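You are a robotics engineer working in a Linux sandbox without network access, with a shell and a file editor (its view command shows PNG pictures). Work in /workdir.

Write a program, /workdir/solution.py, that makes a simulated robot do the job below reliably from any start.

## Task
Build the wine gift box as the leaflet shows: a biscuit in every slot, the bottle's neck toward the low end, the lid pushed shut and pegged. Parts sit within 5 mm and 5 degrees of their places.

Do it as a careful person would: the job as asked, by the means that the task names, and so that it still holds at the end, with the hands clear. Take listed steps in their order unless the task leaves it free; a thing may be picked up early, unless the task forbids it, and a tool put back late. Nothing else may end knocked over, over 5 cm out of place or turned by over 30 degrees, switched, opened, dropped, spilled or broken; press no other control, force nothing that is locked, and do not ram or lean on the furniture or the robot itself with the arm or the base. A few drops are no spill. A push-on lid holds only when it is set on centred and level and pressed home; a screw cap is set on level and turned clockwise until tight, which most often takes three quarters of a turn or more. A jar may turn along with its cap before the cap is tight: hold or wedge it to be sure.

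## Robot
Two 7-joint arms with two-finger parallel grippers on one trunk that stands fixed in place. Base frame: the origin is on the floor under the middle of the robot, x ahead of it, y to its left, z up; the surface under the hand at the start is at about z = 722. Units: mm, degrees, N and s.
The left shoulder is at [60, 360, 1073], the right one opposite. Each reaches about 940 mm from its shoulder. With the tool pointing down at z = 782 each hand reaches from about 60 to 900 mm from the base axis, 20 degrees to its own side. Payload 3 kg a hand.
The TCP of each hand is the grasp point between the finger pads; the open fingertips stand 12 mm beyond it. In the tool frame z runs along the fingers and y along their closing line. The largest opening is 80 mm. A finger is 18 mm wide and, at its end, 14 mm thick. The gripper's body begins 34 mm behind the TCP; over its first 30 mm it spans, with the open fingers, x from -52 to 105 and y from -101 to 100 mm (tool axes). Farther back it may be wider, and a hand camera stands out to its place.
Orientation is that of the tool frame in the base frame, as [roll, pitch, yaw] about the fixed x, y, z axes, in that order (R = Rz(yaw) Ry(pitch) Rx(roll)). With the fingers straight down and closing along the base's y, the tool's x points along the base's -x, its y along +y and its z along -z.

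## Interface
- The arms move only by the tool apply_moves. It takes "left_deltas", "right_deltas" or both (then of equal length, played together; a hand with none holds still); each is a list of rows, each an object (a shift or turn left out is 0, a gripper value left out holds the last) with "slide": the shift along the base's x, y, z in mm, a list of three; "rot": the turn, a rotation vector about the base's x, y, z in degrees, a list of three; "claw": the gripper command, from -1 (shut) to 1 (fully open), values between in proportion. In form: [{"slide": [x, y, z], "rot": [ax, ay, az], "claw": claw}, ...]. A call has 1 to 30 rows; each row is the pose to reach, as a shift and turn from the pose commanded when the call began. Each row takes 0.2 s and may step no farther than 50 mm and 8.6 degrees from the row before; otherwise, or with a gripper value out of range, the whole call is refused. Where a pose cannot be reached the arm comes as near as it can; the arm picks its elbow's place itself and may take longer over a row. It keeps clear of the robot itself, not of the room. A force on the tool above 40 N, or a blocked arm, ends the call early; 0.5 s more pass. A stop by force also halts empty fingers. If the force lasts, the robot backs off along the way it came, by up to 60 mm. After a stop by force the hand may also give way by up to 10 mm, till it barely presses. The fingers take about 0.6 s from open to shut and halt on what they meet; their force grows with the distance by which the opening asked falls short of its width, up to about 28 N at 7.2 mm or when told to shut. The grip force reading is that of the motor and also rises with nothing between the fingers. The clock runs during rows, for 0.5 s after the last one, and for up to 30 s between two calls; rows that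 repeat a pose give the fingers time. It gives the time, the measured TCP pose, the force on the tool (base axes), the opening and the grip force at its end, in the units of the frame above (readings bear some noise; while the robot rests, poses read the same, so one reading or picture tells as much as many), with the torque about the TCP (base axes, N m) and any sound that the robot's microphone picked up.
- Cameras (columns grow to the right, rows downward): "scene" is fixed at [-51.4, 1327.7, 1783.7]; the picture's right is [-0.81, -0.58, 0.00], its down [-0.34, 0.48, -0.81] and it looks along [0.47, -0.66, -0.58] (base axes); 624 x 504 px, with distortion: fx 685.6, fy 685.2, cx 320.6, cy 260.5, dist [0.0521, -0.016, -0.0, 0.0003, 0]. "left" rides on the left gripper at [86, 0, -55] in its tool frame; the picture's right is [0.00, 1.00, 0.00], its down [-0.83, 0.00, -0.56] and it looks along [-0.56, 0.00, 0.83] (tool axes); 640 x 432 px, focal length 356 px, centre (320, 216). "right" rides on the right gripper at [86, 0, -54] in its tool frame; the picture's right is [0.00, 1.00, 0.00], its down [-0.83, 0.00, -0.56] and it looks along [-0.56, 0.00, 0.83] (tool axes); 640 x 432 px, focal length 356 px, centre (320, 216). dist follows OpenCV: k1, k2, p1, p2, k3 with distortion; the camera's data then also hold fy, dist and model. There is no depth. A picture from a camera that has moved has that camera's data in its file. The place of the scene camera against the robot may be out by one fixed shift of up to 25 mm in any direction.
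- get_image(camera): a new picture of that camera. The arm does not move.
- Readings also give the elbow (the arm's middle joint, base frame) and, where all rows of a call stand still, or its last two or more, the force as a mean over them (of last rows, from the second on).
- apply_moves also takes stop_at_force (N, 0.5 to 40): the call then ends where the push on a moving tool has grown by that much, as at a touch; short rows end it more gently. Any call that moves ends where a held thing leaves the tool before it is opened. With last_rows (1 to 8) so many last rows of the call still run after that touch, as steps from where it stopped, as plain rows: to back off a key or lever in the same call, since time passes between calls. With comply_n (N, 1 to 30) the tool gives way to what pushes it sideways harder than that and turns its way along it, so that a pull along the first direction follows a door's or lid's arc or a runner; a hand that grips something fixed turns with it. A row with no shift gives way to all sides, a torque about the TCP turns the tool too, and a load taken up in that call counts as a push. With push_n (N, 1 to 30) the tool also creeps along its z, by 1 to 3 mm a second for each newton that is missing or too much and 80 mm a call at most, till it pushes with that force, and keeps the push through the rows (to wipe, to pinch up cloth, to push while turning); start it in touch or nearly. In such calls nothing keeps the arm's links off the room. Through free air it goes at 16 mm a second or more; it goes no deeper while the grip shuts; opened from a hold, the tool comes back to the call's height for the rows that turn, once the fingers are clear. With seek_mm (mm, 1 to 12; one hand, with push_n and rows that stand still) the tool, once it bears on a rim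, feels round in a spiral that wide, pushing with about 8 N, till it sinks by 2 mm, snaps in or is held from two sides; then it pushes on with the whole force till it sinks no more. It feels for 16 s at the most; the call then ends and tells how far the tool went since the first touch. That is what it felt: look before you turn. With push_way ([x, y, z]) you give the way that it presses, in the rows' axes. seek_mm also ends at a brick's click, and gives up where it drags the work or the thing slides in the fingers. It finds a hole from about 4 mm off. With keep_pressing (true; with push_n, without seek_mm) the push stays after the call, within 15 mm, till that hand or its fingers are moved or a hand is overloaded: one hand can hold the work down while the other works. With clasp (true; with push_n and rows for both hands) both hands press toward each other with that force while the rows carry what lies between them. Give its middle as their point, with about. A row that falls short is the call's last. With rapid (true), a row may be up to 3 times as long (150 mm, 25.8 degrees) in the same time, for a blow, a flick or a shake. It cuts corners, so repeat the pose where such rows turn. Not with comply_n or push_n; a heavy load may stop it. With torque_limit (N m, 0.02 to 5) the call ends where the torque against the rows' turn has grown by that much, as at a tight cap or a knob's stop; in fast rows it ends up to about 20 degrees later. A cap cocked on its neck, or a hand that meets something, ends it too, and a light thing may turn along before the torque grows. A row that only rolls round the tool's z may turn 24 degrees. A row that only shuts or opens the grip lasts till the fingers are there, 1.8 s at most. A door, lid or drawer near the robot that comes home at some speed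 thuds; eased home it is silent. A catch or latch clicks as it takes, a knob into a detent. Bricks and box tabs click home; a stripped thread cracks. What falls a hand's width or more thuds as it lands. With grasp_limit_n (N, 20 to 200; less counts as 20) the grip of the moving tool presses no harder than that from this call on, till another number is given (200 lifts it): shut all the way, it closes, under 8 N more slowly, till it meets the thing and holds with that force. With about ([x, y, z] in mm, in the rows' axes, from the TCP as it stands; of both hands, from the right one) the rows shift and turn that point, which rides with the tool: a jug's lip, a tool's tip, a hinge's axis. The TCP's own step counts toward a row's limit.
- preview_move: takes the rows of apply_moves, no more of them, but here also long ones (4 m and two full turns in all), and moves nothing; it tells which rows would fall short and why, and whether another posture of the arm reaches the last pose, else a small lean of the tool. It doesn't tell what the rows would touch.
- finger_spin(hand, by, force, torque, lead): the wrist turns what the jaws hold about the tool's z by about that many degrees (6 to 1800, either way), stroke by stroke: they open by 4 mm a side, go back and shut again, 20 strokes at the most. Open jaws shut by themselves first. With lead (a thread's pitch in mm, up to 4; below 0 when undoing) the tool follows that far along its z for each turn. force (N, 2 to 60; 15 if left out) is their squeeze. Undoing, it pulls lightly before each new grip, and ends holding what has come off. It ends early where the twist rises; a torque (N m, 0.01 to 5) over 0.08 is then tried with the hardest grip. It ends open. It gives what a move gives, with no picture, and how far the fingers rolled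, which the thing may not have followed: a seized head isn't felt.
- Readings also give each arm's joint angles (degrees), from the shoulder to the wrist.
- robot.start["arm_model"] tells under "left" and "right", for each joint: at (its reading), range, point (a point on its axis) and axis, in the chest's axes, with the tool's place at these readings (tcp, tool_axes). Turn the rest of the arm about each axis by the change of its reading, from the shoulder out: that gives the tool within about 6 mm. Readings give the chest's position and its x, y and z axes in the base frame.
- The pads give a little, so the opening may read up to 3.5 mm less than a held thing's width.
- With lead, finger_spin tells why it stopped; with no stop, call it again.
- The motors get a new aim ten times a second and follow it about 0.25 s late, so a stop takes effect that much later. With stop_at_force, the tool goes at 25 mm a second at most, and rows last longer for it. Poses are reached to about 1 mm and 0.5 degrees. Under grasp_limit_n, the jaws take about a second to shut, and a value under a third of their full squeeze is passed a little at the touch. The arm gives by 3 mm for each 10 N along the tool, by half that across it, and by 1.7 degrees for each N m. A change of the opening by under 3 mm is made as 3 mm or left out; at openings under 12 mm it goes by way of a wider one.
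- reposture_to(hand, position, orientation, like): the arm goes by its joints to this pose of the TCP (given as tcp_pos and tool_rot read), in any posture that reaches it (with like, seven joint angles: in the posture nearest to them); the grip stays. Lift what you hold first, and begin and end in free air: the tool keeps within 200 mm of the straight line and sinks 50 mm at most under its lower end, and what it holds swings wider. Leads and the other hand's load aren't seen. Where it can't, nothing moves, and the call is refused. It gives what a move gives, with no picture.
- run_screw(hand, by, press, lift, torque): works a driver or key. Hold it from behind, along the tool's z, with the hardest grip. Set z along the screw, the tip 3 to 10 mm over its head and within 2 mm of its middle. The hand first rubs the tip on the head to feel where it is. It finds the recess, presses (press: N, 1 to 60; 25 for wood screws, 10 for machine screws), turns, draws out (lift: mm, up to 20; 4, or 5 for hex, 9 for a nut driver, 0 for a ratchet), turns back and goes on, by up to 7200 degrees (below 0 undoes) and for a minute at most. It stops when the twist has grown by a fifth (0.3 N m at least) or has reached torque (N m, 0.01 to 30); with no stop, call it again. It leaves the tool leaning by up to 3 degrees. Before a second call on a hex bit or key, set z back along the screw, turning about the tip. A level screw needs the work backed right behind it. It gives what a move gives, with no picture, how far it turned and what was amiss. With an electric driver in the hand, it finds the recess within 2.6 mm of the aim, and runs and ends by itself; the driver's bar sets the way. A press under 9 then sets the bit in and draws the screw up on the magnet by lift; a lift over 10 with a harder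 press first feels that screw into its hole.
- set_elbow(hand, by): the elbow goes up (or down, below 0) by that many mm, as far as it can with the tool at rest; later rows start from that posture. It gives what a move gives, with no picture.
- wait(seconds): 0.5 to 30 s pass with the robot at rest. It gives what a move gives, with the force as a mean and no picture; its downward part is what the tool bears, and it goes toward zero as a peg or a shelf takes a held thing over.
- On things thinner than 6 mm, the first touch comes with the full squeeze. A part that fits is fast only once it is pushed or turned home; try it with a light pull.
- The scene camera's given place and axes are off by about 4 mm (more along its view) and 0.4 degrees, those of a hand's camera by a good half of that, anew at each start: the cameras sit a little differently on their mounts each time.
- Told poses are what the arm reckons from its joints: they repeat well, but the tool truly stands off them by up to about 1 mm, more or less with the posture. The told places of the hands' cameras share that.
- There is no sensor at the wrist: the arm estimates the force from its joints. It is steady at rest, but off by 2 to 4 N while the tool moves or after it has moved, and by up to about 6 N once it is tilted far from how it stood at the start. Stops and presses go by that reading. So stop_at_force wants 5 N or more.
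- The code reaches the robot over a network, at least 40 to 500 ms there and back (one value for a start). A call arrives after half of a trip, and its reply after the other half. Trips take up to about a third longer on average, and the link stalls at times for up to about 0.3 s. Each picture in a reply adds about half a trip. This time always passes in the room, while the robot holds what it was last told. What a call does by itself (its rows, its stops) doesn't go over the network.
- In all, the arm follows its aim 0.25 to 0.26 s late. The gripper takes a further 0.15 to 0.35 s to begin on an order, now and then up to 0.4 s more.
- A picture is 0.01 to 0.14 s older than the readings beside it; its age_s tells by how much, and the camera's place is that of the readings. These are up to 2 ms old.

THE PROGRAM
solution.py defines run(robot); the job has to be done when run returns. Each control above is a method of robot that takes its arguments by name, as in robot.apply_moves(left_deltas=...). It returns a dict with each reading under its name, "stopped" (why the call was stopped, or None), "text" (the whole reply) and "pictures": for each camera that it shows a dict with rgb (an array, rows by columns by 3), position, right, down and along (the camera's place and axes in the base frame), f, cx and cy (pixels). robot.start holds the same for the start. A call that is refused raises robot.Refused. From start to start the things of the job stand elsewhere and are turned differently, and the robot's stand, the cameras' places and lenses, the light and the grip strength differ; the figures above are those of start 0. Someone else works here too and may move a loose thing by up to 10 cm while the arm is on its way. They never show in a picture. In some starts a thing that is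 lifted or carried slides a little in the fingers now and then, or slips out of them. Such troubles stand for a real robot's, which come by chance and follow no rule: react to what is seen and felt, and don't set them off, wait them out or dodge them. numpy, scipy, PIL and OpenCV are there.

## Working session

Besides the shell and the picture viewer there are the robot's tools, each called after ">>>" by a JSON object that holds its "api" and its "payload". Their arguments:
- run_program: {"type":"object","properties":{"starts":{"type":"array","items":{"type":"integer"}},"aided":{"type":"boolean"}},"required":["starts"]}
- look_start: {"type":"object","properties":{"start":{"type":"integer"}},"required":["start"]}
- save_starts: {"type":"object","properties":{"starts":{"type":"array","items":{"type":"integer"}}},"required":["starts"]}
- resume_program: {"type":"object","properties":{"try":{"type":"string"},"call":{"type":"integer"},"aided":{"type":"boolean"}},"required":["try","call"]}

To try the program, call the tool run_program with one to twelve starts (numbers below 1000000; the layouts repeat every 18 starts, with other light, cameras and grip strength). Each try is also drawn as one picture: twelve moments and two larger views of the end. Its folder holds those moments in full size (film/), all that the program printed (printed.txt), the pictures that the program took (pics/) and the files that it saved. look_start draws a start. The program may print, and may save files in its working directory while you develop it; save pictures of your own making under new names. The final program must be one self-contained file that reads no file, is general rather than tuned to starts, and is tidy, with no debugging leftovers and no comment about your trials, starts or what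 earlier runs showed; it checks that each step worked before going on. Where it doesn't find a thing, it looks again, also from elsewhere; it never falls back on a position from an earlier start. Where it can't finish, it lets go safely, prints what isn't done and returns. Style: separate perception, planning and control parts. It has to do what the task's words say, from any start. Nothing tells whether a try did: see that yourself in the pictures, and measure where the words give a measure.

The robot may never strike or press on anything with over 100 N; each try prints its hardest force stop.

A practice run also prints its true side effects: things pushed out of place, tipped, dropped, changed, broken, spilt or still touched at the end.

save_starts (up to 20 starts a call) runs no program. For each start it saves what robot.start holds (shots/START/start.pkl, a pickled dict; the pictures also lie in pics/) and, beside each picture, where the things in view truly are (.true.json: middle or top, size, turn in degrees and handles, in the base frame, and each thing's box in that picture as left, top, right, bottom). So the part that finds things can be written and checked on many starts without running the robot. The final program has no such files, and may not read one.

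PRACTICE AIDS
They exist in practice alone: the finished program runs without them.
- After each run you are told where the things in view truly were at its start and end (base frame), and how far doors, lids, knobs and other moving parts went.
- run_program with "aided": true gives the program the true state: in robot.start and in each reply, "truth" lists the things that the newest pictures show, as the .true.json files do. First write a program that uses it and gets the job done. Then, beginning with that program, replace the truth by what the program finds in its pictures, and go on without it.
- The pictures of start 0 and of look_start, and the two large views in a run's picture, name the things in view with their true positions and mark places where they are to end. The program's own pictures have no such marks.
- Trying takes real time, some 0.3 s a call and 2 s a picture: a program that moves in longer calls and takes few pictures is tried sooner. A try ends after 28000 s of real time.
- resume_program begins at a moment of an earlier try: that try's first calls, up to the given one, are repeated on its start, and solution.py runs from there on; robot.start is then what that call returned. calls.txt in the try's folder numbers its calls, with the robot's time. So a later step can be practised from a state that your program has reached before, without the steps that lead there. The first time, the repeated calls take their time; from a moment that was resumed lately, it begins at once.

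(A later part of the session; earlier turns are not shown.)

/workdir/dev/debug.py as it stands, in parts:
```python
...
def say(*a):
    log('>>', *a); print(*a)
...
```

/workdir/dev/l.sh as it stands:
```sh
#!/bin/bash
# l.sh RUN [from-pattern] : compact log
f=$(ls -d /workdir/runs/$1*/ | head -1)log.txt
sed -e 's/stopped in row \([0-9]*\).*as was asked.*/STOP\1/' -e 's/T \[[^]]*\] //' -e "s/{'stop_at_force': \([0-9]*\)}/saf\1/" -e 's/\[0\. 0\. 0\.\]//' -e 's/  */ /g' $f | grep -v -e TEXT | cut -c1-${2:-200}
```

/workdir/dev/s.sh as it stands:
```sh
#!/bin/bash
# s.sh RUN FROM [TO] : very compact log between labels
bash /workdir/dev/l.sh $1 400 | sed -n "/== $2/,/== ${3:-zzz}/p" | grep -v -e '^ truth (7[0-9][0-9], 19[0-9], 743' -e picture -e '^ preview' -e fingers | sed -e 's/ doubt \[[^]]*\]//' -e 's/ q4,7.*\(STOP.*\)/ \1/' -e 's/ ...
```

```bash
        """Brings the part over its place, which is looked for anew if it has been moved."""
        arms, base = self.arms, self.where.base
        for _ in range(3):
            arms.travel(self.hand, self.tool_at(self.where.gates[0] + self.part.clearance))
            if arms.refit(base, [arms.look(self.hand)], (5, 5, 1.5, 0, 0, 2), 0.45):
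                self.anchor = base.frame
                if self.where.watched:
                    self.post_watch()
                return
            arms.find(base)
        raise Blocked(f"the place of the {self.part.name} is not seen")

    def post_watch(self):
        """Points the right camera at the face of the part."""
        target = self.kit.target(self.part, self.where, self.where.gates[0] / 2 + 10)[:3, 3]
        across = heading(self.hand.tool @ DOWN)
        bearing = min((wrapped(across + turn) for turn in (-90, 90)), key=lambda angle: abs(angle - 55))
        bearing += np.clip(55 - bearing, -12, 55)
        self.watched = any(self.arms.face(self.arms.right, target, bearing + turn, 24, distance)
                           for distance in (290, 340) for turn in (0, -15))
        self.watch()

    def pass_gate(self, gate):
        """Tries the measured aim and then small dodges round it; from the last gate the part goes on down."""
        for dodge in DODGES:
            self.aim(gate + HOVER, dodge)
            if self.lowest() > gate - PAST_GATE:
                raise Blocked(f"the {self.part.name} has slid too far in the fingers")
            if self.gets_past(gate, dodge) and (gate != self.where.gates[-1] or self.gets_home(dodge)):
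                return
            if not self.watched:
                self.post_watch()
        raise Blocked(f"the {self.part.name} does not go in")

    def shift_to(self, goal):
        """Goes up first, or down last and by feel."""
        hand = self.hand
        sinking = hand.tool[2, 3] > goal[2, 3] + 1.5
        level = (hand.tool if sinking else goal)[2, 3]
        hand.move(at_height(hand.tool, level), at_height(goal, level), speed=30, turn=15, rest=1)
        if sinking:
            hand.touch(goal, 25, 8)

    def aim(self, rise, dodge):
        self.shift_to(self.tool_at(rise, dodge))
        for _ in range(3):
            self.watch()
            miss = difference(self.hand.tool, self.tool_at(rise, dodge))
            log("   miss", miss)  #D
            self.shift_to(self.tool_at(rise, dodge))
            if norm(miss) < 3:
                break

    def gets_past(self, gate, dodge):
        """A part that is caught either stops the hand or turns between the fingers."""
        short = self.hand.touch(self.tool_at(gate - PAST_GATE, dodge), 12, 8)
        at = offset(self.kit.target(self.part, self.where, gate), self.part.frame)  #D
        if short < 2.5 and self.watched:
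            self.watch()
        through = short < 2.5 and self.kit.heights(self.part, self.where).max() < gate - 2
        log("   attempt", self.part.name.replace(" ", "_"), gate, int(through), *at.round(2), round(short, 1), *(self.kit.heights(self.part, self.where) - gate).round(1), *np.round(dodge, 2), *np.round([(lambda f, n: f[1] - n[1])(*self.kit.walls(self.where.frame[0, 3], 90))] if self.kit.sides[1].seated else [0], 2))  #D
        return through

    def gets_home(self, dodge):
        goal = self.tool_at(self.lowest() or -1.5, np.add(dodge, (0, self.where.snug)))
        short = self.hand.touch(goal, 15, 8)
        log("   short", round(short, 1), "lowest", round(self.lowest(), 1))  #D
        return short < 4.5

    def press_down(self):
        """Presses the shut fingers on the higher horn of a yoke that has jammed in its grooves."""
        kit, hand = self.kit, self.hand
        horn = 35 * np.sign(np.subtract(*kit.heights(self.part, self.where)))
        goal = kit.target(self.part, self.where) @ tool_pose(horn, 0, LOWEST_IN_BOX)
        goal = min((goal, goal @ pose(yaw=180)), key=lambda tool: norm(difference(hand.tool, tool)))
        hand.move(at_height(goal, hand.tool[2, 3]), speed=60, gap=0, rest=3)
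        hand.touch(goal, 25, 10)
        hand.rise(50 + self.where.release)
        hand.open(self.part.letting_go)

    def see_base(self):
        """Measures what the part is put on; returns the pictures, the right camera's last."""
        arms, base = self.arms, self.where.base
        views = [arms.look(arms.left)]
        self.kit.relocate(base, self.anchor)
        if not arms.refit(base, views, (1.5, 1.5, 0.5, 0, 0, 0.5), 0.6):
            arms.refit(base, views, (5, 5, 1.5, 0, 0, 2), 0.7)
            self.anchor = base.frame
        if self.watched:
            view = arms.look(arms.right)
            if self.sight is not None:
                view.mount = inv(view.tool) @ base.frame @ self.sight
            if (self.sight is not None and arms.register(view, base, 1.2)) or arms.register(view, base, 3.5):
                self.sight = inv(base.frame) @ view.camera
                views.append(view)
        return views

    def watch(self):
        """Measures the held part against its place. Between the pads it may slide and turn, but not move aside."""
        kit, hand, part, base = self.kit, self.hand, self.part, self.where.base
        views, others, pads = self.see_base(), kit.bodies(part), inv(hand.hold)
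        if part in (*kit.ends, *kit.yokes):
            self.arms.refit_sides(views)
        if len(views) == 1:
            fit = fit_shape(views, part.shape, part.frame, (1.5, 0, 1, 0, 0.5, 0), others, pads)
        else:
            turned = [hand.actual @ pose(pitch=pitch) @ hand.hold for pitch in (0, -8, 8, -16, 16)]
            fit = track(views, part.shape, part.frame, (3, 0, 3, 0, 4, 0), turned, (12, 0, 14, 0, 5, 0), others, pads)
        log("   held", offset(hand.actual, fit.frame @ pads), fit.doubt, f"{fit.matched:.0f}/{fit.visible}"); truth(part.name.split()[-1])  #D
        if fit.good(0.4):
            part.frame, hand.hold = fit.frame, inv(hand.actual) @ fit.frame
        fit = fit_shape(views[1:], part.shape, part.frame, (1.5, 1, 1.5, 0, 0, 0), others, inv(hand.hold))
        if fit.good(0.6):
            aside = offset(hand.actual, fit.frame @ inv(hand.hold))[1]
            log("   aside", round(aside, 2), fit.doubt[1].round(2))  #D
            kit.relocate(base, moved(base.frame, -aside * hand.actual[:3, 1]))

    def see_result(self):
        """Measures where the part has come to rest; returns whether it is seen there."""
        kit, part = self.kit, self.part
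        views = self.see_base() if self.where.gates else [self.arms.look(self.hand)]
        goal = kit.target(part, self.where)
        spread = np.array([4, 3, 4, 2, 2, 2 * (part is not kit.peg)])
        jammed = [goal @ pose(z=9, pitch=pitch) for pitch in (-5, 0, 5) if part in kit.yokes]
        fit = track(views, part.shape, goal, 0.4 * spread, [goal, *jammed], 1.5 * spread, kit.bodies(part))
        show("seated " + part.name, fit, goal); truth(part.name.split()[-1])  #D
        part.frame = fit.frame if fit.good(0.4, 6) else goal
        return fit.good(0.4, 6)


class LidFeed:
    """Feeds the lid in the right hand into the sides' grooves, while the left hand backs the sides."""

    def __init__(self, arms, hand, where):
        self.arms, self.kit, self.hand, self.where = arms, arms.kit, hand, where

    def lid_at(self, depth, dodge=(0, 0)):
        """The lid's pose with its front edge this far past the sides' ends."""
        far, near = self.kit.walls(HALF_LENGTH, GROOVE_Z[0])
        x = max(far[0], near[0]) + LID_HALF_LENGTH - depth
        return self.kit.bottom.frame @ pose(x, (far[1] + near[1]) / 2 + dodge[0], GROOVE_Z[0] + 0.6 + dodge[1])

    def run(self):
        """Returns whether the lid is seen in its grooves afterwards."""
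        arms, hand, lid = self.arms, self.hand, self.kit.lid
        arms.travel(hand, self.lid_at(-20) @ inv(hand.hold))
        for _ in range(4):
            self.aim()
            arms.brace(-1)
            fed = any(self.feed(dodge) for dodge in DODGES[:9])
            arms.unbrace()
            if fed:
                arms.retire(arms.left)
                hand.open(lid.opening)
                hand.rise(50)
                arms.retire(hand)
                arms.see_lid()
                return self.kit.in_place(lid, self.where)
        hand.move(self.lid_at(-30) @ inv(hand.hold), speed=30)
        raise Blocked("the lid does not go into its grooves")

    def aim(self):
        hand = self.hand
        for _ in range(3):
            self.arms.see_lid()
            hand.hold = inv(hand.actual) @ self.kit.lid.frame
            goal = self.lid_at(-8) @ inv(hand.hold)
            miss = difference(hand.tool, goal)
            log("   miss", miss)  #D
            hand.move(goal, speed=20, turn=5, rest=2)
            if norm(miss) < 2.5:
                break

    def feed(self, dodge):
        """One try; the lid is drawn back if it meets anything."""
        hand, front = self.hand, -LID_HALF_LENGTH * X
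        inward = -self.kit.bottom.frame[:3, 0]
        hand.steer(place(hand.hold, front), place(self.lid_at(-2, dodge), front))
        outside, way = hand.tool, self.kit.misfit(self.kit.lid, self.where)[0]
        log("   lid attempt", place(inv(self.lid_at(0)) @ self.kit.lid.frame, front) - front, offset(self.lid_at(0), self.kit.lid.frame)[3:])  #D
        if hand.touch(moved(outside, 14 * inward), 10, 8) < 3 and hand.touch(moved(outside, way * inward), 25, 12) < 15:
            return True
        hand.move(moved(outside, -3 * inward), speed=30, rest=2)
        return False


E
cat > src/h_job.py <<'E'
# ======================================================================================
# Control: the job
# ======================================================================================

class Job(Arms):
    def choose_grip(self, hand, part, where):
        """The best grip that is clear and in reach both here and at the part's place."""
        for frame, grip in islice(self.kit.grips(hand.name, part, where), 40):
            taking, leaving = frame @ grip, self.kit.target(part, where, where.release) @ grip
            above = [moved(tool, 100 * Z) for tool in (taking, leaving)]
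            if hand.reaches([*crossing(hand.tool, above[0])[1:], taking, *crossing(*above), leaving]):
                part.frame = frame
                return grip
        raise Trouble(f"there is no way to take the {part.name}")

    def line_up(self, hand, part, grip):
        """Measures a part from just above its grip; returns whether it is there."""
        for _ in range(3):
            guess = part.frame
            self.travel(hand, moved(guess @ grip, 35 * Z), gap=part.opening)
            view = self.look(hand)
            hand.mount = view.mount = centred_on_fingers(view, hand.gap)
            if not self.refit(part, [view], (5, 5, 1.5, 0, 0, 0 if part is self.kit.peg else 3)):
                return False
            if norm(offset(guess, part.frame)) < 3.5:
                break
        return True

    def grasp(self, hand, part, grip):
        """Shuts the fingers on a part; returns whether they hold it."""
        goal = part.frame @ grip
        hand.move(moved(goal, 16 * Z), speed=80)
        if hand.touch(goal, 25, 12) < 2 and hand.close_on(part, grip):
            return True
        hand.open(part.opening)
        hand.move(moved(goal, 40 * Z), speed=60)
        return False

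    def pick(self, hand, part, where):
        """Takes a part up with a grip that suits its place; returns whether that worked."""
        grip = self.choose_grip(hand, part, where)
        log("grip", part.name, v6(part.frame @ grip @ DOWN))  #D
        if not (self.line_up(hand, part, grip) and self.grasp(hand, part, grip)):
            return False
        part.seated = False
        hand.rise(25, speed=45)
        return True

    def empty(self, hand):
        """Sets down what a hand still holds, and lifts it clear."""
        if hand.load:
            Insertion(self, hand, self.kit.shelf(hand.load, hand.taken_from)).set_down()
        else:
            hand.rise(30)

    def put(self, part, where, hand=None, fitting=Insertion):
        """Takes a part to a place. After a mishap it is looked for, and taken again from where it has come to be."""
        kit, hand = self.kit, hand or self.left
        resting = part.frame
        for attempt in range(6):
            try:
                if attempt:
                    self.empty(hand)
                    self.find(part, [resting, kit.target(part, where)])
                    resting = part.frame
                if kit.in_place(part, where) or (self.pick(hand, part, where) and fitting(self, hand, where).run()):
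                    return kit.settle(part, where)
                say(f"The {part.name} is not where it should be.")
            except (Blocked, Dropped) as mishap:
                say(f"Trying again: {mishap}.")
        raise Trouble(f"the {part.name} could not be put in its place")

    def clear_the_way(self):
        """Puts the peg in its holder if it hinders, and sets the near side down where it leaves room for the hand."""
        kit, side = self.kit, self.kit.sides[1]
        if kit.peg_in_the_way():
            self.put(kit.peg, kit.peg_holder)
        self.put(side, kit.shelf(side, side.frame))

    def pull_bottom(self):
        """Draws the loose bottom near with the open fingers behind its far edge."""
        kit, hand, bottom = self.kit, self.left, self.kit.bottom
        hook = tool_pose(-12, HALF_WIDTH + 15, 3, 90, -15)
        for _ in range(3):
            if norm(kit.pull()) < 3:
                return
            self.travel(hand, moved(bottom.frame @ hook, 40 * Z), gap=80)
            if self.refit(bottom, [self.look(hand)], (5, 5, 1.5, 0, 0, 2)):
                start, pull = bottom.frame @ hook, kit.pull()
                hand.move(moved(start, 15 * Z), speed=80)
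                if hand.touch(start, 25, 12) < 3:
                    hand.touch(moved(start, pull + 6.5 * unit(pull)), 20, 15)
                    kit.relocate(bottom, moved(bottom.frame, pull))
                hand.move(moved(hand.tool, -5 * unit(pull)), moved(hand.tool, 50 * Z - 5 * unit(pull)), speed=80)
            self.face(hand, bottom.frame[:3, 3], 0, 60, 200)
            if not self.refit(bottom, [self.look(hand)], (10, 10, 1.5, 0, 0, 4)):
                self.find(bottom)

    def square_sides(self):
        """Pushes sides that have crept along the box back flush with the bottom; returns whether any had."""
        crept = np.array([wall[0] for wall in self.kit.walls(0, 0)])
        log("   crept", crept)  #D
        ways = [way for way in (-1, 1) if (way * crept).max() > 1.8]
        for way in ways:
            self.brace(way)
            self.unbrace()
        return bool(ways)

    def start_lid(self):
        self.retire(self.left)
        self.put(self.kit.lid, self.kit.lid_started, self.right, LidFeed)

    def shut_lid(self):
        """Takes the started lid by its handle with the left hand, which reaches farther, and pushes it home."""
        kit, hand, lid = self.kit, self.left, self.kit.lid
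        for _ in range(5):
            out = kit.misfit(lid, lid.seat)[0]
            if abs(out) > 1:
                grips = (leaned(tool_pose(22, 0, 21, 180), lean) for lean in (0, 12, 25))
                grip = next((one for one in grips if hand.reaches(self.path(hand, hand.tool, lid.frame @ one))), None)
                if grip is None:
                    break
                self.travel(hand, moved(lid.frame @ grip, 35 * Z), gap=lid.opening)
                if self.grasp(hand, lid, grip):
                    with suppress(Dropped):
                        hand.touch(moved(hand.tool, -out * kit.bottom.frame[:3, 0]), 25, 12)
                    hand.open(lid.opening)
                    hand.rise(40)
            elif not self.square_sides():
                return kit.settle(lid, lid.seat)
            self.see_lid()
        raise Trouble("the lid does not shut")

    def steps(self):
        kit = self.kit

        def fitting(parts):
            return [(part.name, partial(self.put, part, part.seat)) for part in parts]

        return [("survey", self.survey), ("clear", self.clear_the_way), ("pull", self.pull_bottom),
                *fitting([*kit.biscuits, *kit.sides]), ("square", self.square_sides),
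                *fitting([*kit.ends, *kit.yokes, kit.bottle]),
                ("start lid", self.start_lid), ("shut lid", self.shut_lid), *fitting([kit.peg])]

    def stand_clear(self):
        for hand in (self.left, self.right):
            with suppress(Trouble, hand.robot.Refused):
                if hand.load:
                    self.empty(hand)
                self.retire(hand)


def run(robot):
    job = Job(robot)
    steps = job.steps()
    try:
        while steps:
            steps[0][1]()
            del steps[0]
        say("The box is built.")
    except (Trouble, robot.Refused) as trouble:
        say(f"Stopped: {trouble}. Not done: {', '.join(name for name, _ in steps)}.")
    job.stand_clear()
E
python3 - <<'E'
def sub(f,a,b):
    s=open(f).read(); assert s.count(a)==1,(f,a,s.count(a)); open(f,'w').write(s.replace(a,b))
f='/workdir/src/f_eyes.py'
s=open(f).read().rstrip()+'''

    def see_lid(self):
        """Measures the sides and the lid against the box, from two sides."""
        kit, hand, lid = self.kit, self.left, self.kit.lid
        goals, views = [kit.bottom.frame @ tool for tool in LID_VIEWS], []
        for goal in sorted(goals, key=lambda tool: norm(difference(hand.tool, tool))):
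            self.travel(hand, goal, gap=80)
            view = self.look(hand)
            if not views:
                self.refit(kit.bottom, [view], (5, 5, 1.5, 0, 0, 2))
            if self.register(view, kit.bottom, 3):
                views.append(view)
        self.refit_sides(views, along=6)
        fit = track(views, LID, lid.frame, (5, 5, 5, 1, 1.5, 1.5), [lid.frame @ pose(pitch=p) for p in (0, -4, 4, -8)],
                    (12, 6, 10, 1, 3, 2), kit.bodies(lid), pose(-LID_HALF_LENGTH, 0, 6))
        show("lid", fit, lid.frame); truth("lid"); log("   lid in box", offset(kit.target(lid, lid.seat), fit.frame))  #D
        if not fit.good():
            raise Blocked("the lid is not seen")
        lid.frame = fit.frame

    def brace(self, way):
        """Sets the open left fingers against the sides at the tall end (-1) or the low end (1), and pushes them flush."""
        kit, hand = self.kit, self.left
        flush = kit.bottom.frame @ tool_pose(way * (HALF_LENGTH + 9.3), 0, 72, 90 + 90 * way)
        beside = flush @ pose(12)
        self.travel(hand, moved(beside, 40 * Z), gap=80)
        if hand.touch(beside, 25, 12) < 3 and hand.touch(flush, 12, 12) < 1.5:
            for side, wall in zip(kit.sides, kit.walls(0, 0)):
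                side.frame = moved(side.frame, -way * max(way * wall[0], 0) * kit.bottom.frame[:3, 0])

    def unbrace(self):
        self.left.move(self.left.tool @ pose(6), moved(self.left.tool @ pose(6), 45 * Z), speed=50)


'''
open(f,'w').write(s)
sub(f,"CALIBRATION_VIEWS =","LID_VIEWS = [tool_pose(55, 0, 140, 0, -10), tool_pose(90, -50, 140, 90, -10)]       # in the box's frame\nCALIBRATION_VIEWS =")
sub('/workdir/src/a_geometry.py',"from copy import copy, deepcopy\nfrom dataclasses import dataclass\n","from contextlib import suppress\nfrom copy import copy, deepcopy\nfrom dataclasses import dataclass\nfrom functools import partial\n")
f='/workdir/dev/debug.py'
sub(f,"difference(h.tool, h.measured)","difference(h.tool, h.actual)")
sub(f,"tool=h.tool, mount=h.mount, gap=h.gap, hands=[(x.gap,x.tool)","tool=h.actual, cmd=h.tool, mount=h.mount, gap=h.gap, hands=[(x.gap,x.actual)")
sub(f,"""        st['pictures'] = {n: dict(position=[0, 0, 0], right=[1, 0, 0], down=[0, 1, 0], along=[0, 0, 1]) for n in ('left', 'right')}
        _S['calls'] += 1
""","""        st['pictures'] = {n: robot.get_image(camera=n)['pictures'][n] for n in ('left', 'right')}
        _S['calls'] += 3
""")
sub(f,"def dev_run(","""class _Stop(BaseException): pass
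_steps = Job.steps
def _dev_steps(job):
    st = [(l.replace(' ', '_'), f) for l, f in _steps(job)]
    if RESUME:
        restore(job, RESUME['state']); st = st[[s[0] for s in st].index(RESUME['label']) + 1:]
    def wrap(l, f):
        def g():
            f(); checkpoint(job, l)
            if l == STOP: raise _Stop
        return g
    return [(l, wrap(l, f)) for l, f in st]
Job.steps = _dev_steps
def dev_run(""")
sub(f,"    except Exception:\n","    except _Stop: pass\n    except Exception:\n")
sub('/workdir/dev/build.py',"    src=''.join(l for l in src.splitlines(True) if not l.rstrip().endswith('#D'))\n","    src=''.join(l for l in src.splitlines(True) if not l.rstrip().endswith('#D')); src=re.sub(r'\\bsay\\(','print(',src)\n")
E
python3 dev/build.py; python3 -m pyflakes solution.py 2>&1 | head; python3 - <<'E'
exec(open('/workdir/dev/vis.py').read()); exec(open('/workdir/src/d_plan.py').read())
K=Kit(); K.lay_out(pose(725,190,734))
for xy in ((675,55),(600,200),(870,-40),(600,500)):
    K.peg.frame=pose(*xy,734); t=time.time(); print(K.peg_in_the_way(),time.time()-t)
print([ (p.name,p.foot) for p in K.parts])
E
```

```text
1762 lines
python3.13: No module named pyflakes
False 0.06511116027832031
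False 0.006089925765991211
True 0.009750604629516602
False 0.006676435470581055
[('board', np.float64(12.0)), ('bottom', np.float64(18.0)), ('biscuit 1', np.float64(11.3)), ('biscuit 2', np.float64(11.3)), ('biscuit 3', np.float64(11.3)), ('biscuit 4', np.float64(11.3)), ('biscuit 5', np.float64(11.3)), ('biscuit 6', np.float64(11.3)), ('far side', np.float64(-0.0)), ('near side', np.float64(-0.0)), ('tall end', np.float64(-0.0)), ('low end', np.float64(-0.0)), ('body yoke', np.float64(-0.0)), ('neck yoke', np.float64(-0.0)), ('bottle', np.float64(27.0)), ('lid', np.float64(-0.0)), ('peg', np.float64(-0.0))]
```

>>> {"api": "run_program", "payload": {"starts": [2,4,6,7,8,17], "aided": true}}

```text
start 2: the program ran to its end; ended at 446 s after 316 calls; force stops 0; side effects: none; picture: runs/020_start2/film.png
truly, at the start (base frame, mm): beech biscuit middle [675.0, 305.0, 749.0], turned 0.0 degrees; beech biscuit middle [675.0, 271.0, 749.0], turned 0.0 degrees; beech biscuit middle [675.0, 237.0, 749.0], turned 0.0 degrees; beech biscuit middle [675.0, 203.0, 749.0], turned 0.0 degrees; beech biscuit middle [675.0, 169.0, 749.0], turned 0.0 degrees; beech biscuit middle [675.0, 135.0, 749.0], turned 0.0 degrees; trimmed box side middle [725.0, 384.0, 779.0], turned 0.0 degrees; trimmed box side middle [725.0, 439.0, 779.0], turned 0.0 degrees; tall box end middle [650.0, 498.0, 779.0], turned 0.0 degrees; low box end middle [800.0, 498.0, 771.0], turned 0.0 degrees; walnut body yoke middle [650.0, 555.0, 754.0], turned 0.0 degrees; walnut neck yoke middle [800.0, 555.0, 761.0], turned 0.0 degrees; small wine bottle middle [725.0, -25.0, 769.0], turned 0.0 degrees; thin pine lid middle [725.0, -145.0, 759.0], turned 0.0 degrees; red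 lid peg middle [883.0, 151.0, 750.0], turned 0.0 degrees
truly, at the end (base frame, mm): beech biscuit middle [675.0, 305.0, 749.0], turned 0.0 degrees; beech biscuit middle [675.0, 271.0, 749.0], turned 0.0 degrees; beech biscuit middle [687.0, 237.0, 752.0], turned 0.0 degrees; beech biscuit middle [723.0, 108.0, 751.0], turned -90.0 degrees; beech biscuit middle [778.0, 54.0, 751.0], turned 0.0 degrees; beech biscuit middle [830.0, 105.0, 751.0], turned -90.0 degrees; trimmed box side middle [683.0, 669.0, 767.0], turned 0.0 degrees; trimmed box side middle [725.0, 439.0, 779.0], turned 0.0 degrees; tall box end middle [650.0, 498.0, 779.0], turned 0.0 degrees; low box end middle [800.0, 498.0, 771.0], turned 0.0 degrees; walnut body yoke middle [650.0, 555.0, 754.0], turned 0.0 degrees; walnut neck yoke middle [800.0, 555.0, 761.0], turned 0.0 degrees; small wine bottle middle [725.0, -25.0, 769.0], turned 0.0 degrees; thin pine lid middle [725.0, -145.0, 759.0], turned 0.0 degrees; red lid peg middle [675.0, 90.0, 751.0], turned -150.0 degrees; gift box parts board middle [725.0, 190.0, 743.0], turned -90.0 degrees
Trying again: the biscuit 4 has slid too far in the fingers.
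The biscuit 4 is not where it should be.
The biscuit 4 is not where it should be.
Stopped: there is no way to take the biscuit 4. Not done: biscuit_4, biscuit_5, biscuit_6, far_side, near_side, square, tall_end, low_end, body_yoke, neck_yoke, bottle, start_lid, shut_lid, peg.
real 458 calls 316 pictures 103

start 4: the program ran to its end; ended at 1195 s after 651 calls; force stops 0; side effects: none; picture: runs/020_start4/film.png
truly, at the start (base frame, mm): beech biscuit middle [675.0, 305.0, 749.0], turned 0.0 degrees; beech biscuit middle [675.0, 271.0, 749.0], turned 0.0 degrees; beech biscuit middle [675.0, 237.0, 749.0], turned 0.0 degrees; beech biscuit middle [675.0, 203.0, 749.0], turned 0.0 degrees; beech biscuit middle [675.0, 169.0, 749.0], turned 0.0 degrees; beech biscuit middle [675.0, 135.0, 749.0], turned 0.0 degrees; trimmed box side middle [725.0, 384.0, 779.0], turned 0.0 degrees; trimmed box side middle [725.0, 439.0, 779.0], turned 0.0 degrees; tall box end middle [650.0, 498.0, 779.0], turned 0.0 degrees; low box end middle [800.0, 498.0, 771.0], turned 0.0 degrees; walnut body yoke middle [650.0, 555.0, 754.0], turned 0.0 degrees; walnut neck yoke middle [800.0, 555.0, 761.0], turned 0.0 degrees; small wine bottle middle [725.0, -25.0, 769.0], turned 0.0 degrees; thin pine lid middle [725.0, -145.0, 759.0], turned 0.0 degrees; red lid peg middle [561.0, 213.0, 738.0], turned -6.0 degrees; gift box parts board middle [725.0, 190.0, 743.0], turned -90.0 degrees
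truly, at the end (base frame, mm): trimmed box side middle [730.0, 188.0, 797.0], turned -90.0 degrees; trimmed box side middle [840.0, 189.0, 797.0], turned 90.0 degrees; tall box end middle [785.0, 325.0, 797.0], turned 0.0 degrees; low box end middle [785.0, 54.0, 789.0], turned 0.0 degrees; thin pine lid middle [785.0, 181.0, 838.0], turned -90.0 degrees; red lid peg middle [784.0, 53.0, 834.0], turned -6.0 degrees; gift box parts board middle [725.0, 190.0, 743.0], turned -90.0 degrees
The biscuit 6 is not where it should be.
The box is built.
real 1087 calls 651 pictures 211

start 6: the program ran to its end; ended at 1699 s after 917 calls; force stops 0; side effects: none; picture: runs/020_start6/film.png
truly, at the start (base frame, mm): beech biscuit middle [675.0, 305.0, 749.0], turned 0.0 degrees; beech biscuit middle [675.0, 271.0, 749.0], turned 0.0 degrees; beech biscuit middle [675.0, 237.0, 749.0], turned 0.0 degrees; beech biscuit middle [675.0, 203.0, 749.0], turned 0.0 degrees; beech biscuit middle [675.0, 169.0, 749.0], turned 0.0 degrees; beech biscuit middle [675.0, 135.0, 749.0], turned 0.0 degrees; trimmed box side middle [725.0, 384.0, 779.0], turned 0.0 degrees; trimmed box side middle [725.0, 439.0, 779.0], turned 0.0 degrees; tall box end middle [650.0, 498.0, 779.0], turned 0.0 degrees; low box end middle [800.0, 498.0, 771.0], turned 0.0 degrees; walnut body yoke middle [650.0, 555.0, 754.0], turned 0.0 degrees; walnut neck yoke middle [800.0, 555.0, 761.0], turned 0.0 degrees; small wine bottle middle [725.0, -25.0, 769.0], turned 0.0 degrees; thin pine lid middle [725.0, -145.0, 759.0], turned 0.0 degrees; red lid peg middle [619.0, 156.0, 750.0], turned -57.0 degrees; gift box parts board middle [725.0, 190.0, 743.0], turned -90.0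 degrees
truly, at the end (base frame, mm): trimmed box side middle [726.0, 188.0, 797.0], turned -89.0 degrees; trimmed box side middle [836.0, 188.0, 797.0], turned 90.0 degrees; tall box end middle [780.0, 325.0, 797.0], turned 0.0 degrees; low box end middle [782.0, 54.0, 789.0], turned 0.0 degrees; thin pine lid middle [782.0, 182.0, 838.0], turned -90.0 degrees; red lid peg middle [782.0, 54.0, 834.0], turned -59.0 degrees; gift box parts board middle [725.0, 190.0, 743.0], turned -90.0 degrees
Trying again: the near side does not go in.
The box is built.
real 1595 calls 917 pictures 317

start 7: the program ran to its end; ended at 394 s after 242 calls; force stops 0; side effects: none; picture: runs/020_start7/film.png
truly, at the start (base frame, mm): beech biscuit middle [675.0, 305.0, 749.0], turned 0.0 degrees; beech biscuit middle [675.0, 271.0, 749.0], turned 0.0 degrees; beech biscuit middle [675.0, 237.0, 749.0], turned 0.0 degrees; beech biscuit middle [675.0, 203.0, 749.0], turned 0.0 degrees; beech biscuit middle [675.0, 169.0, 749.0], turned 0.0 degrees; beech biscuit middle [675.0, 135.0, 749.0], turned 0.0 degrees; trimmed box side middle [725.0, 384.0, 779.0], turned 0.0 degrees; trimmed box side middle [725.0, 439.0, 779.0], turned 0.0 degrees; tall box end middle [650.0, 498.0, 779.0], turned 0.0 degrees; low box end middle [800.0, 498.0, 771.0], turned 0.0 degrees; walnut body yoke middle [650.0, 555.0, 754.0], turned 0.0 degrees; walnut neck yoke middle [800.0, 555.0, 761.0], turned 0.0 degrees; small wine bottle middle [725.0, -25.0, 769.0], turned 0.0 degrees; thin pine lid middle [725.0, -145.0, 759.0], turned 0.0 degrees; red lid peg middle [560.0, 193.0, 738.0], turned -136.0 degrees; gift box parts board middle [725.0, 190.0, 743.0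], turned -90.0 degrees
truly, at the end (base frame, mm): beech biscuit middle [675.0, 305.0, 749.0], turned 0.0 degrees; beech biscuit middle [675.0, 271.0, 749.0], turned 0.0 degrees; beech biscuit middle [675.0, 237.0, 749.0], turned 0.0 degrees; beech biscuit middle [675.0, 203.0, 749.0], turned 0.0 degrees; beech biscuit middle [675.0, 169.0, 749.0], turned 0.0 degrees; beech biscuit middle [675.0, 125.0, 752.0], turned 5.0 degrees; trimmed box side middle [682.0, 669.0, 767.0], turned 0.0 degrees; trimmed box side middle [725.0, 439.0, 779.0], turned 0.0 degrees; tall box end middle [650.0, 498.0, 779.0], turned 0.0 degrees; low box end middle [800.0, 498.0, 771.0], turned 0.0 degrees; walnut body yoke middle [650.0, 555.0, 754.0], turned 0.0 degrees; walnut neck yoke middle [800.0, 555.0, 761.0], turned 0.0 degrees; small wine bottle middle [725.0, -25.0, 769.0], turned 0.0 degrees; thin pine lid middle [725.0, -145.0, 759.0], turned 0.0 degrees; red lid peg middle [560.0, 193.0, 738.0], turned -136.0 degrees; gift box parts board middle [725.0, 190.0, 743.0], turned -90.0 degrees
Trying again: the biscuit 1 does not go in.
Trying again: the left hand was stopped: out of reach.
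Stopped: there is no way to take the biscuit 1. Not done: biscuit_1, biscuit_2, biscuit_3, biscuit_4, biscuit_5, biscuit_6, far_side, near_side, square, tall_end, low_end, body_yoke, neck_yoke, bottle, start_lid, shut_lid, peg.
real 397 calls 242 pictures 77

start 8: the program ran to its end; ended at 2215 s after 1373 calls; force stops 0; side effects: none; picture: runs/020_start8/film.png
truly, at the start (base frame, mm): beech biscuit middle [675.0, 305.0, 749.0], turned 0.0 degrees; beech biscuit middle [675.0, 271.0, 749.0], turned 0.0 degrees; beech biscuit middle [675.0, 237.0, 749.0], turned 0.0 degrees; beech biscuit middle [675.0, 203.0, 749.0], turned 0.0 degrees; beech biscuit middle [675.0, 169.0, 749.0], turned 0.0 degrees; beech biscuit middle [675.0, 135.0, 749.0], turned 0.0 degrees; trimmed box side middle [725.0, 384.0, 779.0], turned 0.0 degrees; trimmed box side middle [725.0, 439.0, 779.0], turned 0.0 degrees; tall box end middle [650.0, 498.0, 779.0], turned 0.0 degrees; low box end middle [800.0, 498.0, 771.0], turned 0.0 degrees; walnut body yoke middle [650.0, 555.0, 754.0], turned 0.0 degrees; walnut neck yoke middle [800.0, 555.0, 761.0], turned 0.0 degrees; small wine bottle middle [725.0, -25.0, 769.0], turned 0.0 degrees; thin pine lid middle [725.0, -145.0, 759.0], turned 0.0 degrees; red lid peg middle [567.0, 125.0, 750.0], turned -17.0 degrees; gift box parts board middle [725.0, 190.0, 743.0], turned -90.0 degrees
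truly, at the end (base frame, mm): trimmed box side middle [728.0, 189.0, 797.0], turned -89.0 degrees; trimmed box side middle [838.0, 190.0, 797.0], turned 91.0 degrees; tall box end middle [782.0, 326.0, 797.0], turned 1.0 degrees; low box end middle [785.0, 55.0, 789.0], turned 1.0 degrees; thin pine lid middle [784.0, 181.0, 838.0], turned -89.0 degrees; red lid peg middle [785.0, 54.0, 834.0], turned -15.0 degrees; gift box parts board middle [725.0, 190.0, 743.0], turned -90.0 degrees
Trying again: the near side slipped out of the fingers.
Trying again: the near side does not go in.
Trying again: the near side does not go in.
Trying again: the near side does not go in.
Trying again: the near side does not go in.
The box is built.
real 2213 calls 1373 pictures 466

start 17: the program ran to its end; ended at 498 s after 349 calls; force stops 0; side effects: none; picture: runs/020_start17/film.png
truly, at the start (base frame, mm): beech biscuit middle [675.0, 305.0, 749.0], turned 0.0 degrees; beech biscuit middle [675.0, 271.0, 749.0], turned 0.0 degrees; beech biscuit middle [675.0, 237.0, 749.0], turned 0.0 degrees; beech biscuit middle [675.0, 203.0, 749.0], turned 0.0 degrees; beech biscuit middle [675.0, 169.0, 749.0], turned 0.0 degrees; beech biscuit middle [675.0, 135.0, 749.0], turned 0.0 degrees; trimmed box side middle [725.0, 384.0, 779.0], turned 0.0 degrees; trimmed box side middle [725.0, 439.0, 779.0], turned 0.0 degrees; tall box end middle [650.0, 498.0, 779.0], turned 0.0 degrees; low box end middle [800.0, 498.0, 771.0], turned 0.0 degrees; walnut body yoke middle [650.0, 555.0, 754.0], turned 0.0 degrees; walnut neck yoke middle [800.0, 555.0, 761.0], turned 0.0 degrees; small wine bottle middle [725.0, -25.0, 769.0], turned 0.0 degrees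; thin pine lid middle [725.0, -145.0, 759.0], turned 0.0 degrees; red lid peg middle [681.0, 347.0, 750.0], turned 170.0 degrees; gift box parts board middle [725.0, 190.0, 743.0], turned -90.0 degrees
truly, at the end (base frame, mm): beech biscuit middle [682.0, 305.0, 750.0], turned 0.0 degrees; beech biscuit middle [775.0, 325.0, 751.0], turned 0.0 degrees; beech biscuit middle [828.0, 274.0, 751.0], turned 90.0 degrees; beech biscuit middle [721.0, 103.0, 751.0], turned -90.0 degrees; beech biscuit middle [774.0, 54.0, 751.0], turned 0.0 degrees; beech biscuit middle [828.0, 103.0, 751.0], turned -90.0 degrees; trimmed box side middle [679.0, 667.0, 767.0], turned 0.0 degrees; trimmed box side middle [725.0, 438.0, 779.0], turned 0.0 degrees; tall box end middle [650.0, 498.0, 779.0], turned 0.0 degrees; low box end middle [800.0, 498.0, 771.0], turned 0.0 degrees; walnut body yoke middle [650.0, 555.0, 754.0], turned 0.0 degrees; walnut neck yoke middle [800.0, 555.0, 761.0], turned 0.0 degrees; small wine bottle middle [725.0, -25.0, 769.0], turned 0.0 degrees; thin pine lid middle [725.0, -145.0, 759.0], turned 0.0 degrees; red lid peg middle [681.0, 347.0, 750.0], turned 170.0 degrees; gift box parts board middle [725.0, 190.0, 743.0], turned -90.0 degrees
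Trying again: the biscuit 6 does not go in.
Stopped: there is no way to take the biscuit 6. Not done: biscuit_6, far_side, near_side, square, tall_end, low_end, body_yoke, neck_yoke, bottle, start_lid, shut_lid, peg.
real 513 calls 349 pictures 109
```

```bash
cd /workdir; python3 dev/att.py 020; bash dev/s.sh 020_start7 pull biscuit_1 190 | head -48
```

```text
biscuit@12 143 through 31 mean ok [-0.08  0.13 -5.17 -0.01 -0.09  0.05 -0.19 -5.   -5.21 -0.02 -0.02  0.  ] sd [0.5  0.48 0.41 0.12 0.15 0.13 0.4  0.61 0.7  0.26 0.34 0.  ]
peg@15 4 through 4 mean ok [-1.80e-01 -2.70e-01 -5.12e+00  5.00e-02 -1.50e-01  1.00e-02 -1.20e-01
 -4.97e+00 -5.00e+00  0.00e+00  0.00e+00  6.95e+01] sd [ 0.18  0.05  0.19  0.12  0.09  0.19  0.16  0.3   0.27  0.    0.   40.13]
side@10 181 through 6 mean ok [ 0.35 -0.24 -5.31  0.   -0.04  0.01 -0.3  -5.47 -5.33  0.12 -0.35  0.  ] sd [0.61 0.89 0.29 0.08 0.17 0.13 0.29 0.74 0.59 0.35 0.54 0.  ]
end@90 6 through 6 mean ok [-1.200e-01 -7.000e-02 -5.640e+00  3.000e-02 -9.000e-02 -7.000e-02
 -6.300e-01 -5.620e+00 -5.670e+00  0.000e+00  0.000e+00  9.195e+01] sd [0.26 0.2  0.49 0.09 0.11 0.1  0.5  0.43 0.41 0.   0.   0.36]
end@10 6 through 6 mean ok [ 3.000e-02  6.000e-02 -5.590e+00  2.000e-02 -9.000e-02  2.000e-02
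 -5.800e-01 -6.070e+00 -5.570e+00  0.000e+00  0.000e+00  9.237e+01] sd [0.18 0.21 0.25 0.13 0.1  0.09 0.24 1.2  0.27 0.   0.   0.32]
body@90 3 through 3 mean ok [-1.600e-01  8.000e-02 -5.060e+00  7.000e-02 -1.200e-01  7.000e-02
 -1.300e-01 -5.200e+00 -5.330e+00  0.000e+00  0.000e+00  9.251e+01] sd [0.4  0.25 0.08 0.17 0.15 0.06 0.12 0.14 0.19 0.   0.   0.39]
body@75 6 through 3 mean ok [-3.000e-01 -2.000e-01 -5.480e+00 -3.000e-02 -2.200e-01 -3.000e-02
 -6.000e-01 -4.130e+00 -5.570e+00  1.000e-02 -1.300e-01  9.244e+01] sd [0.31 0.24 0.2  0.05 0.13 0.2  0.16 1.51 0.25 0.01 0.18 0.37]
neck@90 3 through 3 mean ok [-3.600e-01  2.300e-01 -5.190e+00  7.000e-02  1.100e-01 -1.000e-02
 -1.300e-01 -5.370e+00 -5.030e+00  0.000e+00  0.000e+00  9.256e+01] sd [0.3  0.54 0.16 0.09 0.11 0.22 0.09 0.29 0.19 0.   0.   0.2 ]
neck@75 6 through 3 mean ok [-1.700e-01  2.000e-02 -5.190e+00  7.000e-02 -2.000e-02 -2.000e-02
 -2.000e-01 -5.230e+00 -5.370e+00  1.000e-02 -1.300e-01  9.263e+01] sd [0.31 0.2  0.44 0.09 0.22 0.12 0.51 0.46 0.73 0.01 0.18 0.15]
bottle@78 3 through 3 mean ok [-1.000e-02 -3.800e-01 -5.410e+00  0.000e+00  9.000e-02 -1.200e-01
 -3.700e-01 -5.800e+00 -5.600e+00  0.000e+00  0.000e+00  9.268e+01] sd [0.21 0.36 0.38 0.08 0.06 0.08 0.33 0.37 0.24 0.   0.   0.08]
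== pull at call 69 t=135.7 real 144
grip biscuit 1 [680.09 136.54 766.83 0 33. -0.06]
#71 l n9 [-83.75 -54.86 -67.85] [0.02 34. -0.06] -0.55 -> [679.5 136.2 802. ] [179.9 -32.8 -179.9] F [1.3 3.2 -0.4] gap 17.9 0.0
 fit biscuit 1 [0.1 -1.4 -0.03 0 0 -0.14] 16/16
 truth (675, 305, 749, 0, 2) (675, 271, 749, 0, 2) (675, 237, 749, 0, 2) (675, 203, 749, 0, 2) (675, 169, 749, 0, 2) (675, 135, 749, 0, 2)
#73 l n2 [0.1 -1.41 -19.03] [0 0 -0.14] -> [680.6 134.4 782.9] [179.9 -32.8 -179.9] F [-0.7 2.6 0.1] gap 17.9 0.0
#74 l n6 [0 0 -16.] saf12 -> [680.5 134.9 766.7] [179.9 -32.8 -179.9] F [-0.4 2.5 0.6] gap 17.9 0.0
#75 l n1 [0 0 0.] -1.0 -> [680.6 135. 766.9] [179.8 -32.8 -179.9] F [-0.5 3.2 0.3] gap 3.1 29.8
#76 l n2 [0 0 0.] -> [680.6 135. 766.9] [179.8 -32.8 -179.8] F [-0.4 3.6 0.4] gap 3.1 29.8
#77 l n6 [0 0 25.] -> [680.3 135. 791.5] [179.9 -32.8 -179.9] F [-0.2 1.3 -0.9] gap 3.1 30.0
#78 l n23 [153.45 -26.6 -1.69] [0.16 -0.16 90.08] -> [833.5 108.8 789.9] [-180 -32.9 -90.2] F [0.9 2.7 -0.2] gap 3.1 30.1
 fit bottom [-1.88 1.37 -0.06 0 0 0.01] 62/65
 truth (779, 189, 743, -90, 0)
#80 l n3 [1.39 1.88 0 ] [0 0 0.01] -> [835.1 110.3 790.1] [-180 -32.9 -90.3] F [0.6 1.4 -0.7] gap 3.1 29.6
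#81 l n1 [0 0 -4.06] saf8 -> [835.2 110.3 786. ] [-180 -32.9 -90.3] F [0.6 2.5 0.1] gap 3.1 30.0
 fit bottom [0.02 0.13 -0.15 0 0 0 ] 49/54
 truth (779, 189, 743, -90, 0)
 held [0.01 0 0 0 0 0 ] [0.75 0 0.5 0 0.25 0 ] 3/4
 truth (675, 305, 749, 0, 2) (675, 271, 749, 0, 2) (675, 237, 749, 0, 2) (675, 203, 749, 0, 2) (675, 169, 749, 0, 2) (835, 105, 768, 90, 2)
 miss [0.13 -0.02 -0.15 0 0 0 ]
#83 l n3 [0.13 -0.02 -0.15] [0 0 0.] -> [835.2 110.3 786.1] [-180 -32.9 -90.3] F [0.5 2.5 0.1] gap 3.1 29.7
#84 l n7 [0 0 -10.] saf8 -> [836.1 110.4 781.1] [-180 -32.9 -90.3] F [-0.4 1.5 -0.2] gap 3.1 30.4 STOP7
 attempt biscuit_1 12.5 0 -0.03 -0.93 0.21 0.0 0.1 -0.19 5.2 0.2 0.3 0 0 0
#86 r n14 [258.64 273.34 -104.53] [25.16 -27.49 24.02] 1.0 -> [738.6 -26.9 895.8] [-179.8 37.2 -124.8] F [1.4 -1.2 -0.8] gap 80.0 0.0
 fit bottom [-0.06 0.08 0.03 0 0 0.02] 43/44
 truth (779, 189, 743, -90, 0)
 fit register [0.3 -1.39 1.3 -0.04 0.12 0.12] 140/150
 held [-0.71 0 -0.83 0 -0.38 0 ] [0.73 0 0.4 0 1.4 0 ] 12/13
 truth (675, 305, 749, 0, 2) (675, 271, 749, 0, 2) (675, 237, 749, 0, 2) (675, 203, 749, 0, 2) (675, 169, 749, 0, 2) (835, 105, 763, 90, 2)
 aside 0.05 0.39
#89 l n3 [0.04 -0.95 4.67] [-0.38 0 0.02] -> [835. 108.5 785.6] [-180 -32.9 -90.3] F [-0.1 1. -0.5] gap 3.1 29.8
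 fit bottom [0.33 0.03 -0.1 0 0 -0.01] 50/53
 truth (779, 189, 743, -90, 0)
 fit register [0.1 -0.05 0.11 0 -0.01 0 ] 155/161
 held [-0.15 0 -0.04 0 0 0 ] [0.64 0 0.37 0 1.31 0 ] 12/13
 truth (675, 305, 749, 0, 2) (675, 271, 749, 0, 2) (675, 237, 749, 0, 2) (675, 203, 749, 0, 2) (675, 169, 749, 0, 2) (834, 103, 768, 90, 2)
 aside 0.01 0.39
 miss [-0.15 -0.42 -0.08 -0.03 0 -0.04]
#92 l n3 [-0.15 -0.42 -0.08] [-0.03 0 -0.04] -> [835. 108.6 785.5] [-180 -32.9 -90.3] F [0 1.2 -0.4] gap 3.1 30.0
#93 l n7 [0 0 -10.] [-0.03 0 0 ] saf8 -> [835.6 108.8 780.9] [-180 -32.9 -90.3] F [0.3 0.8 1.3] gap 3.1 30.1 STOP7
 attempt biscuit_1 12.5 0 0.01 -0.55 0.2 -0.0 -0.28 -0.18 5.2 0.3 0.1 0.0 0.0 0
#94 l n3 [-0.18 -0.2 4.79] [-0.03 0 0 ] -> [835.4 108.6 785.3] [-180 -32.9 -90.3] F [-0.1 1.3 -0.9] gap 3.1 29.9
 fit bottom [0.41 0.13 -0.07 0 0 0.03] 52/53
 truth (779, 189, 743, -90, 0)
 fit register [0.14 0.2 -0.09 -0.02 -0.02 0.01] 152/161
 held [-0.11 0 -0.03 0 -0.43 0 ] [0.65 0 0.39 0 1.29 0 ] 12/13
 truth (675, 305, 749, 0, 2) (675, 271, 749, 0, 2) (675, 237, 749, 0, 2) (675, 203, 749, 0, 2) (675, 169, 749, 0, 2) (835, 103, 768, 89, 2)
 aside -0.0 0.39
```

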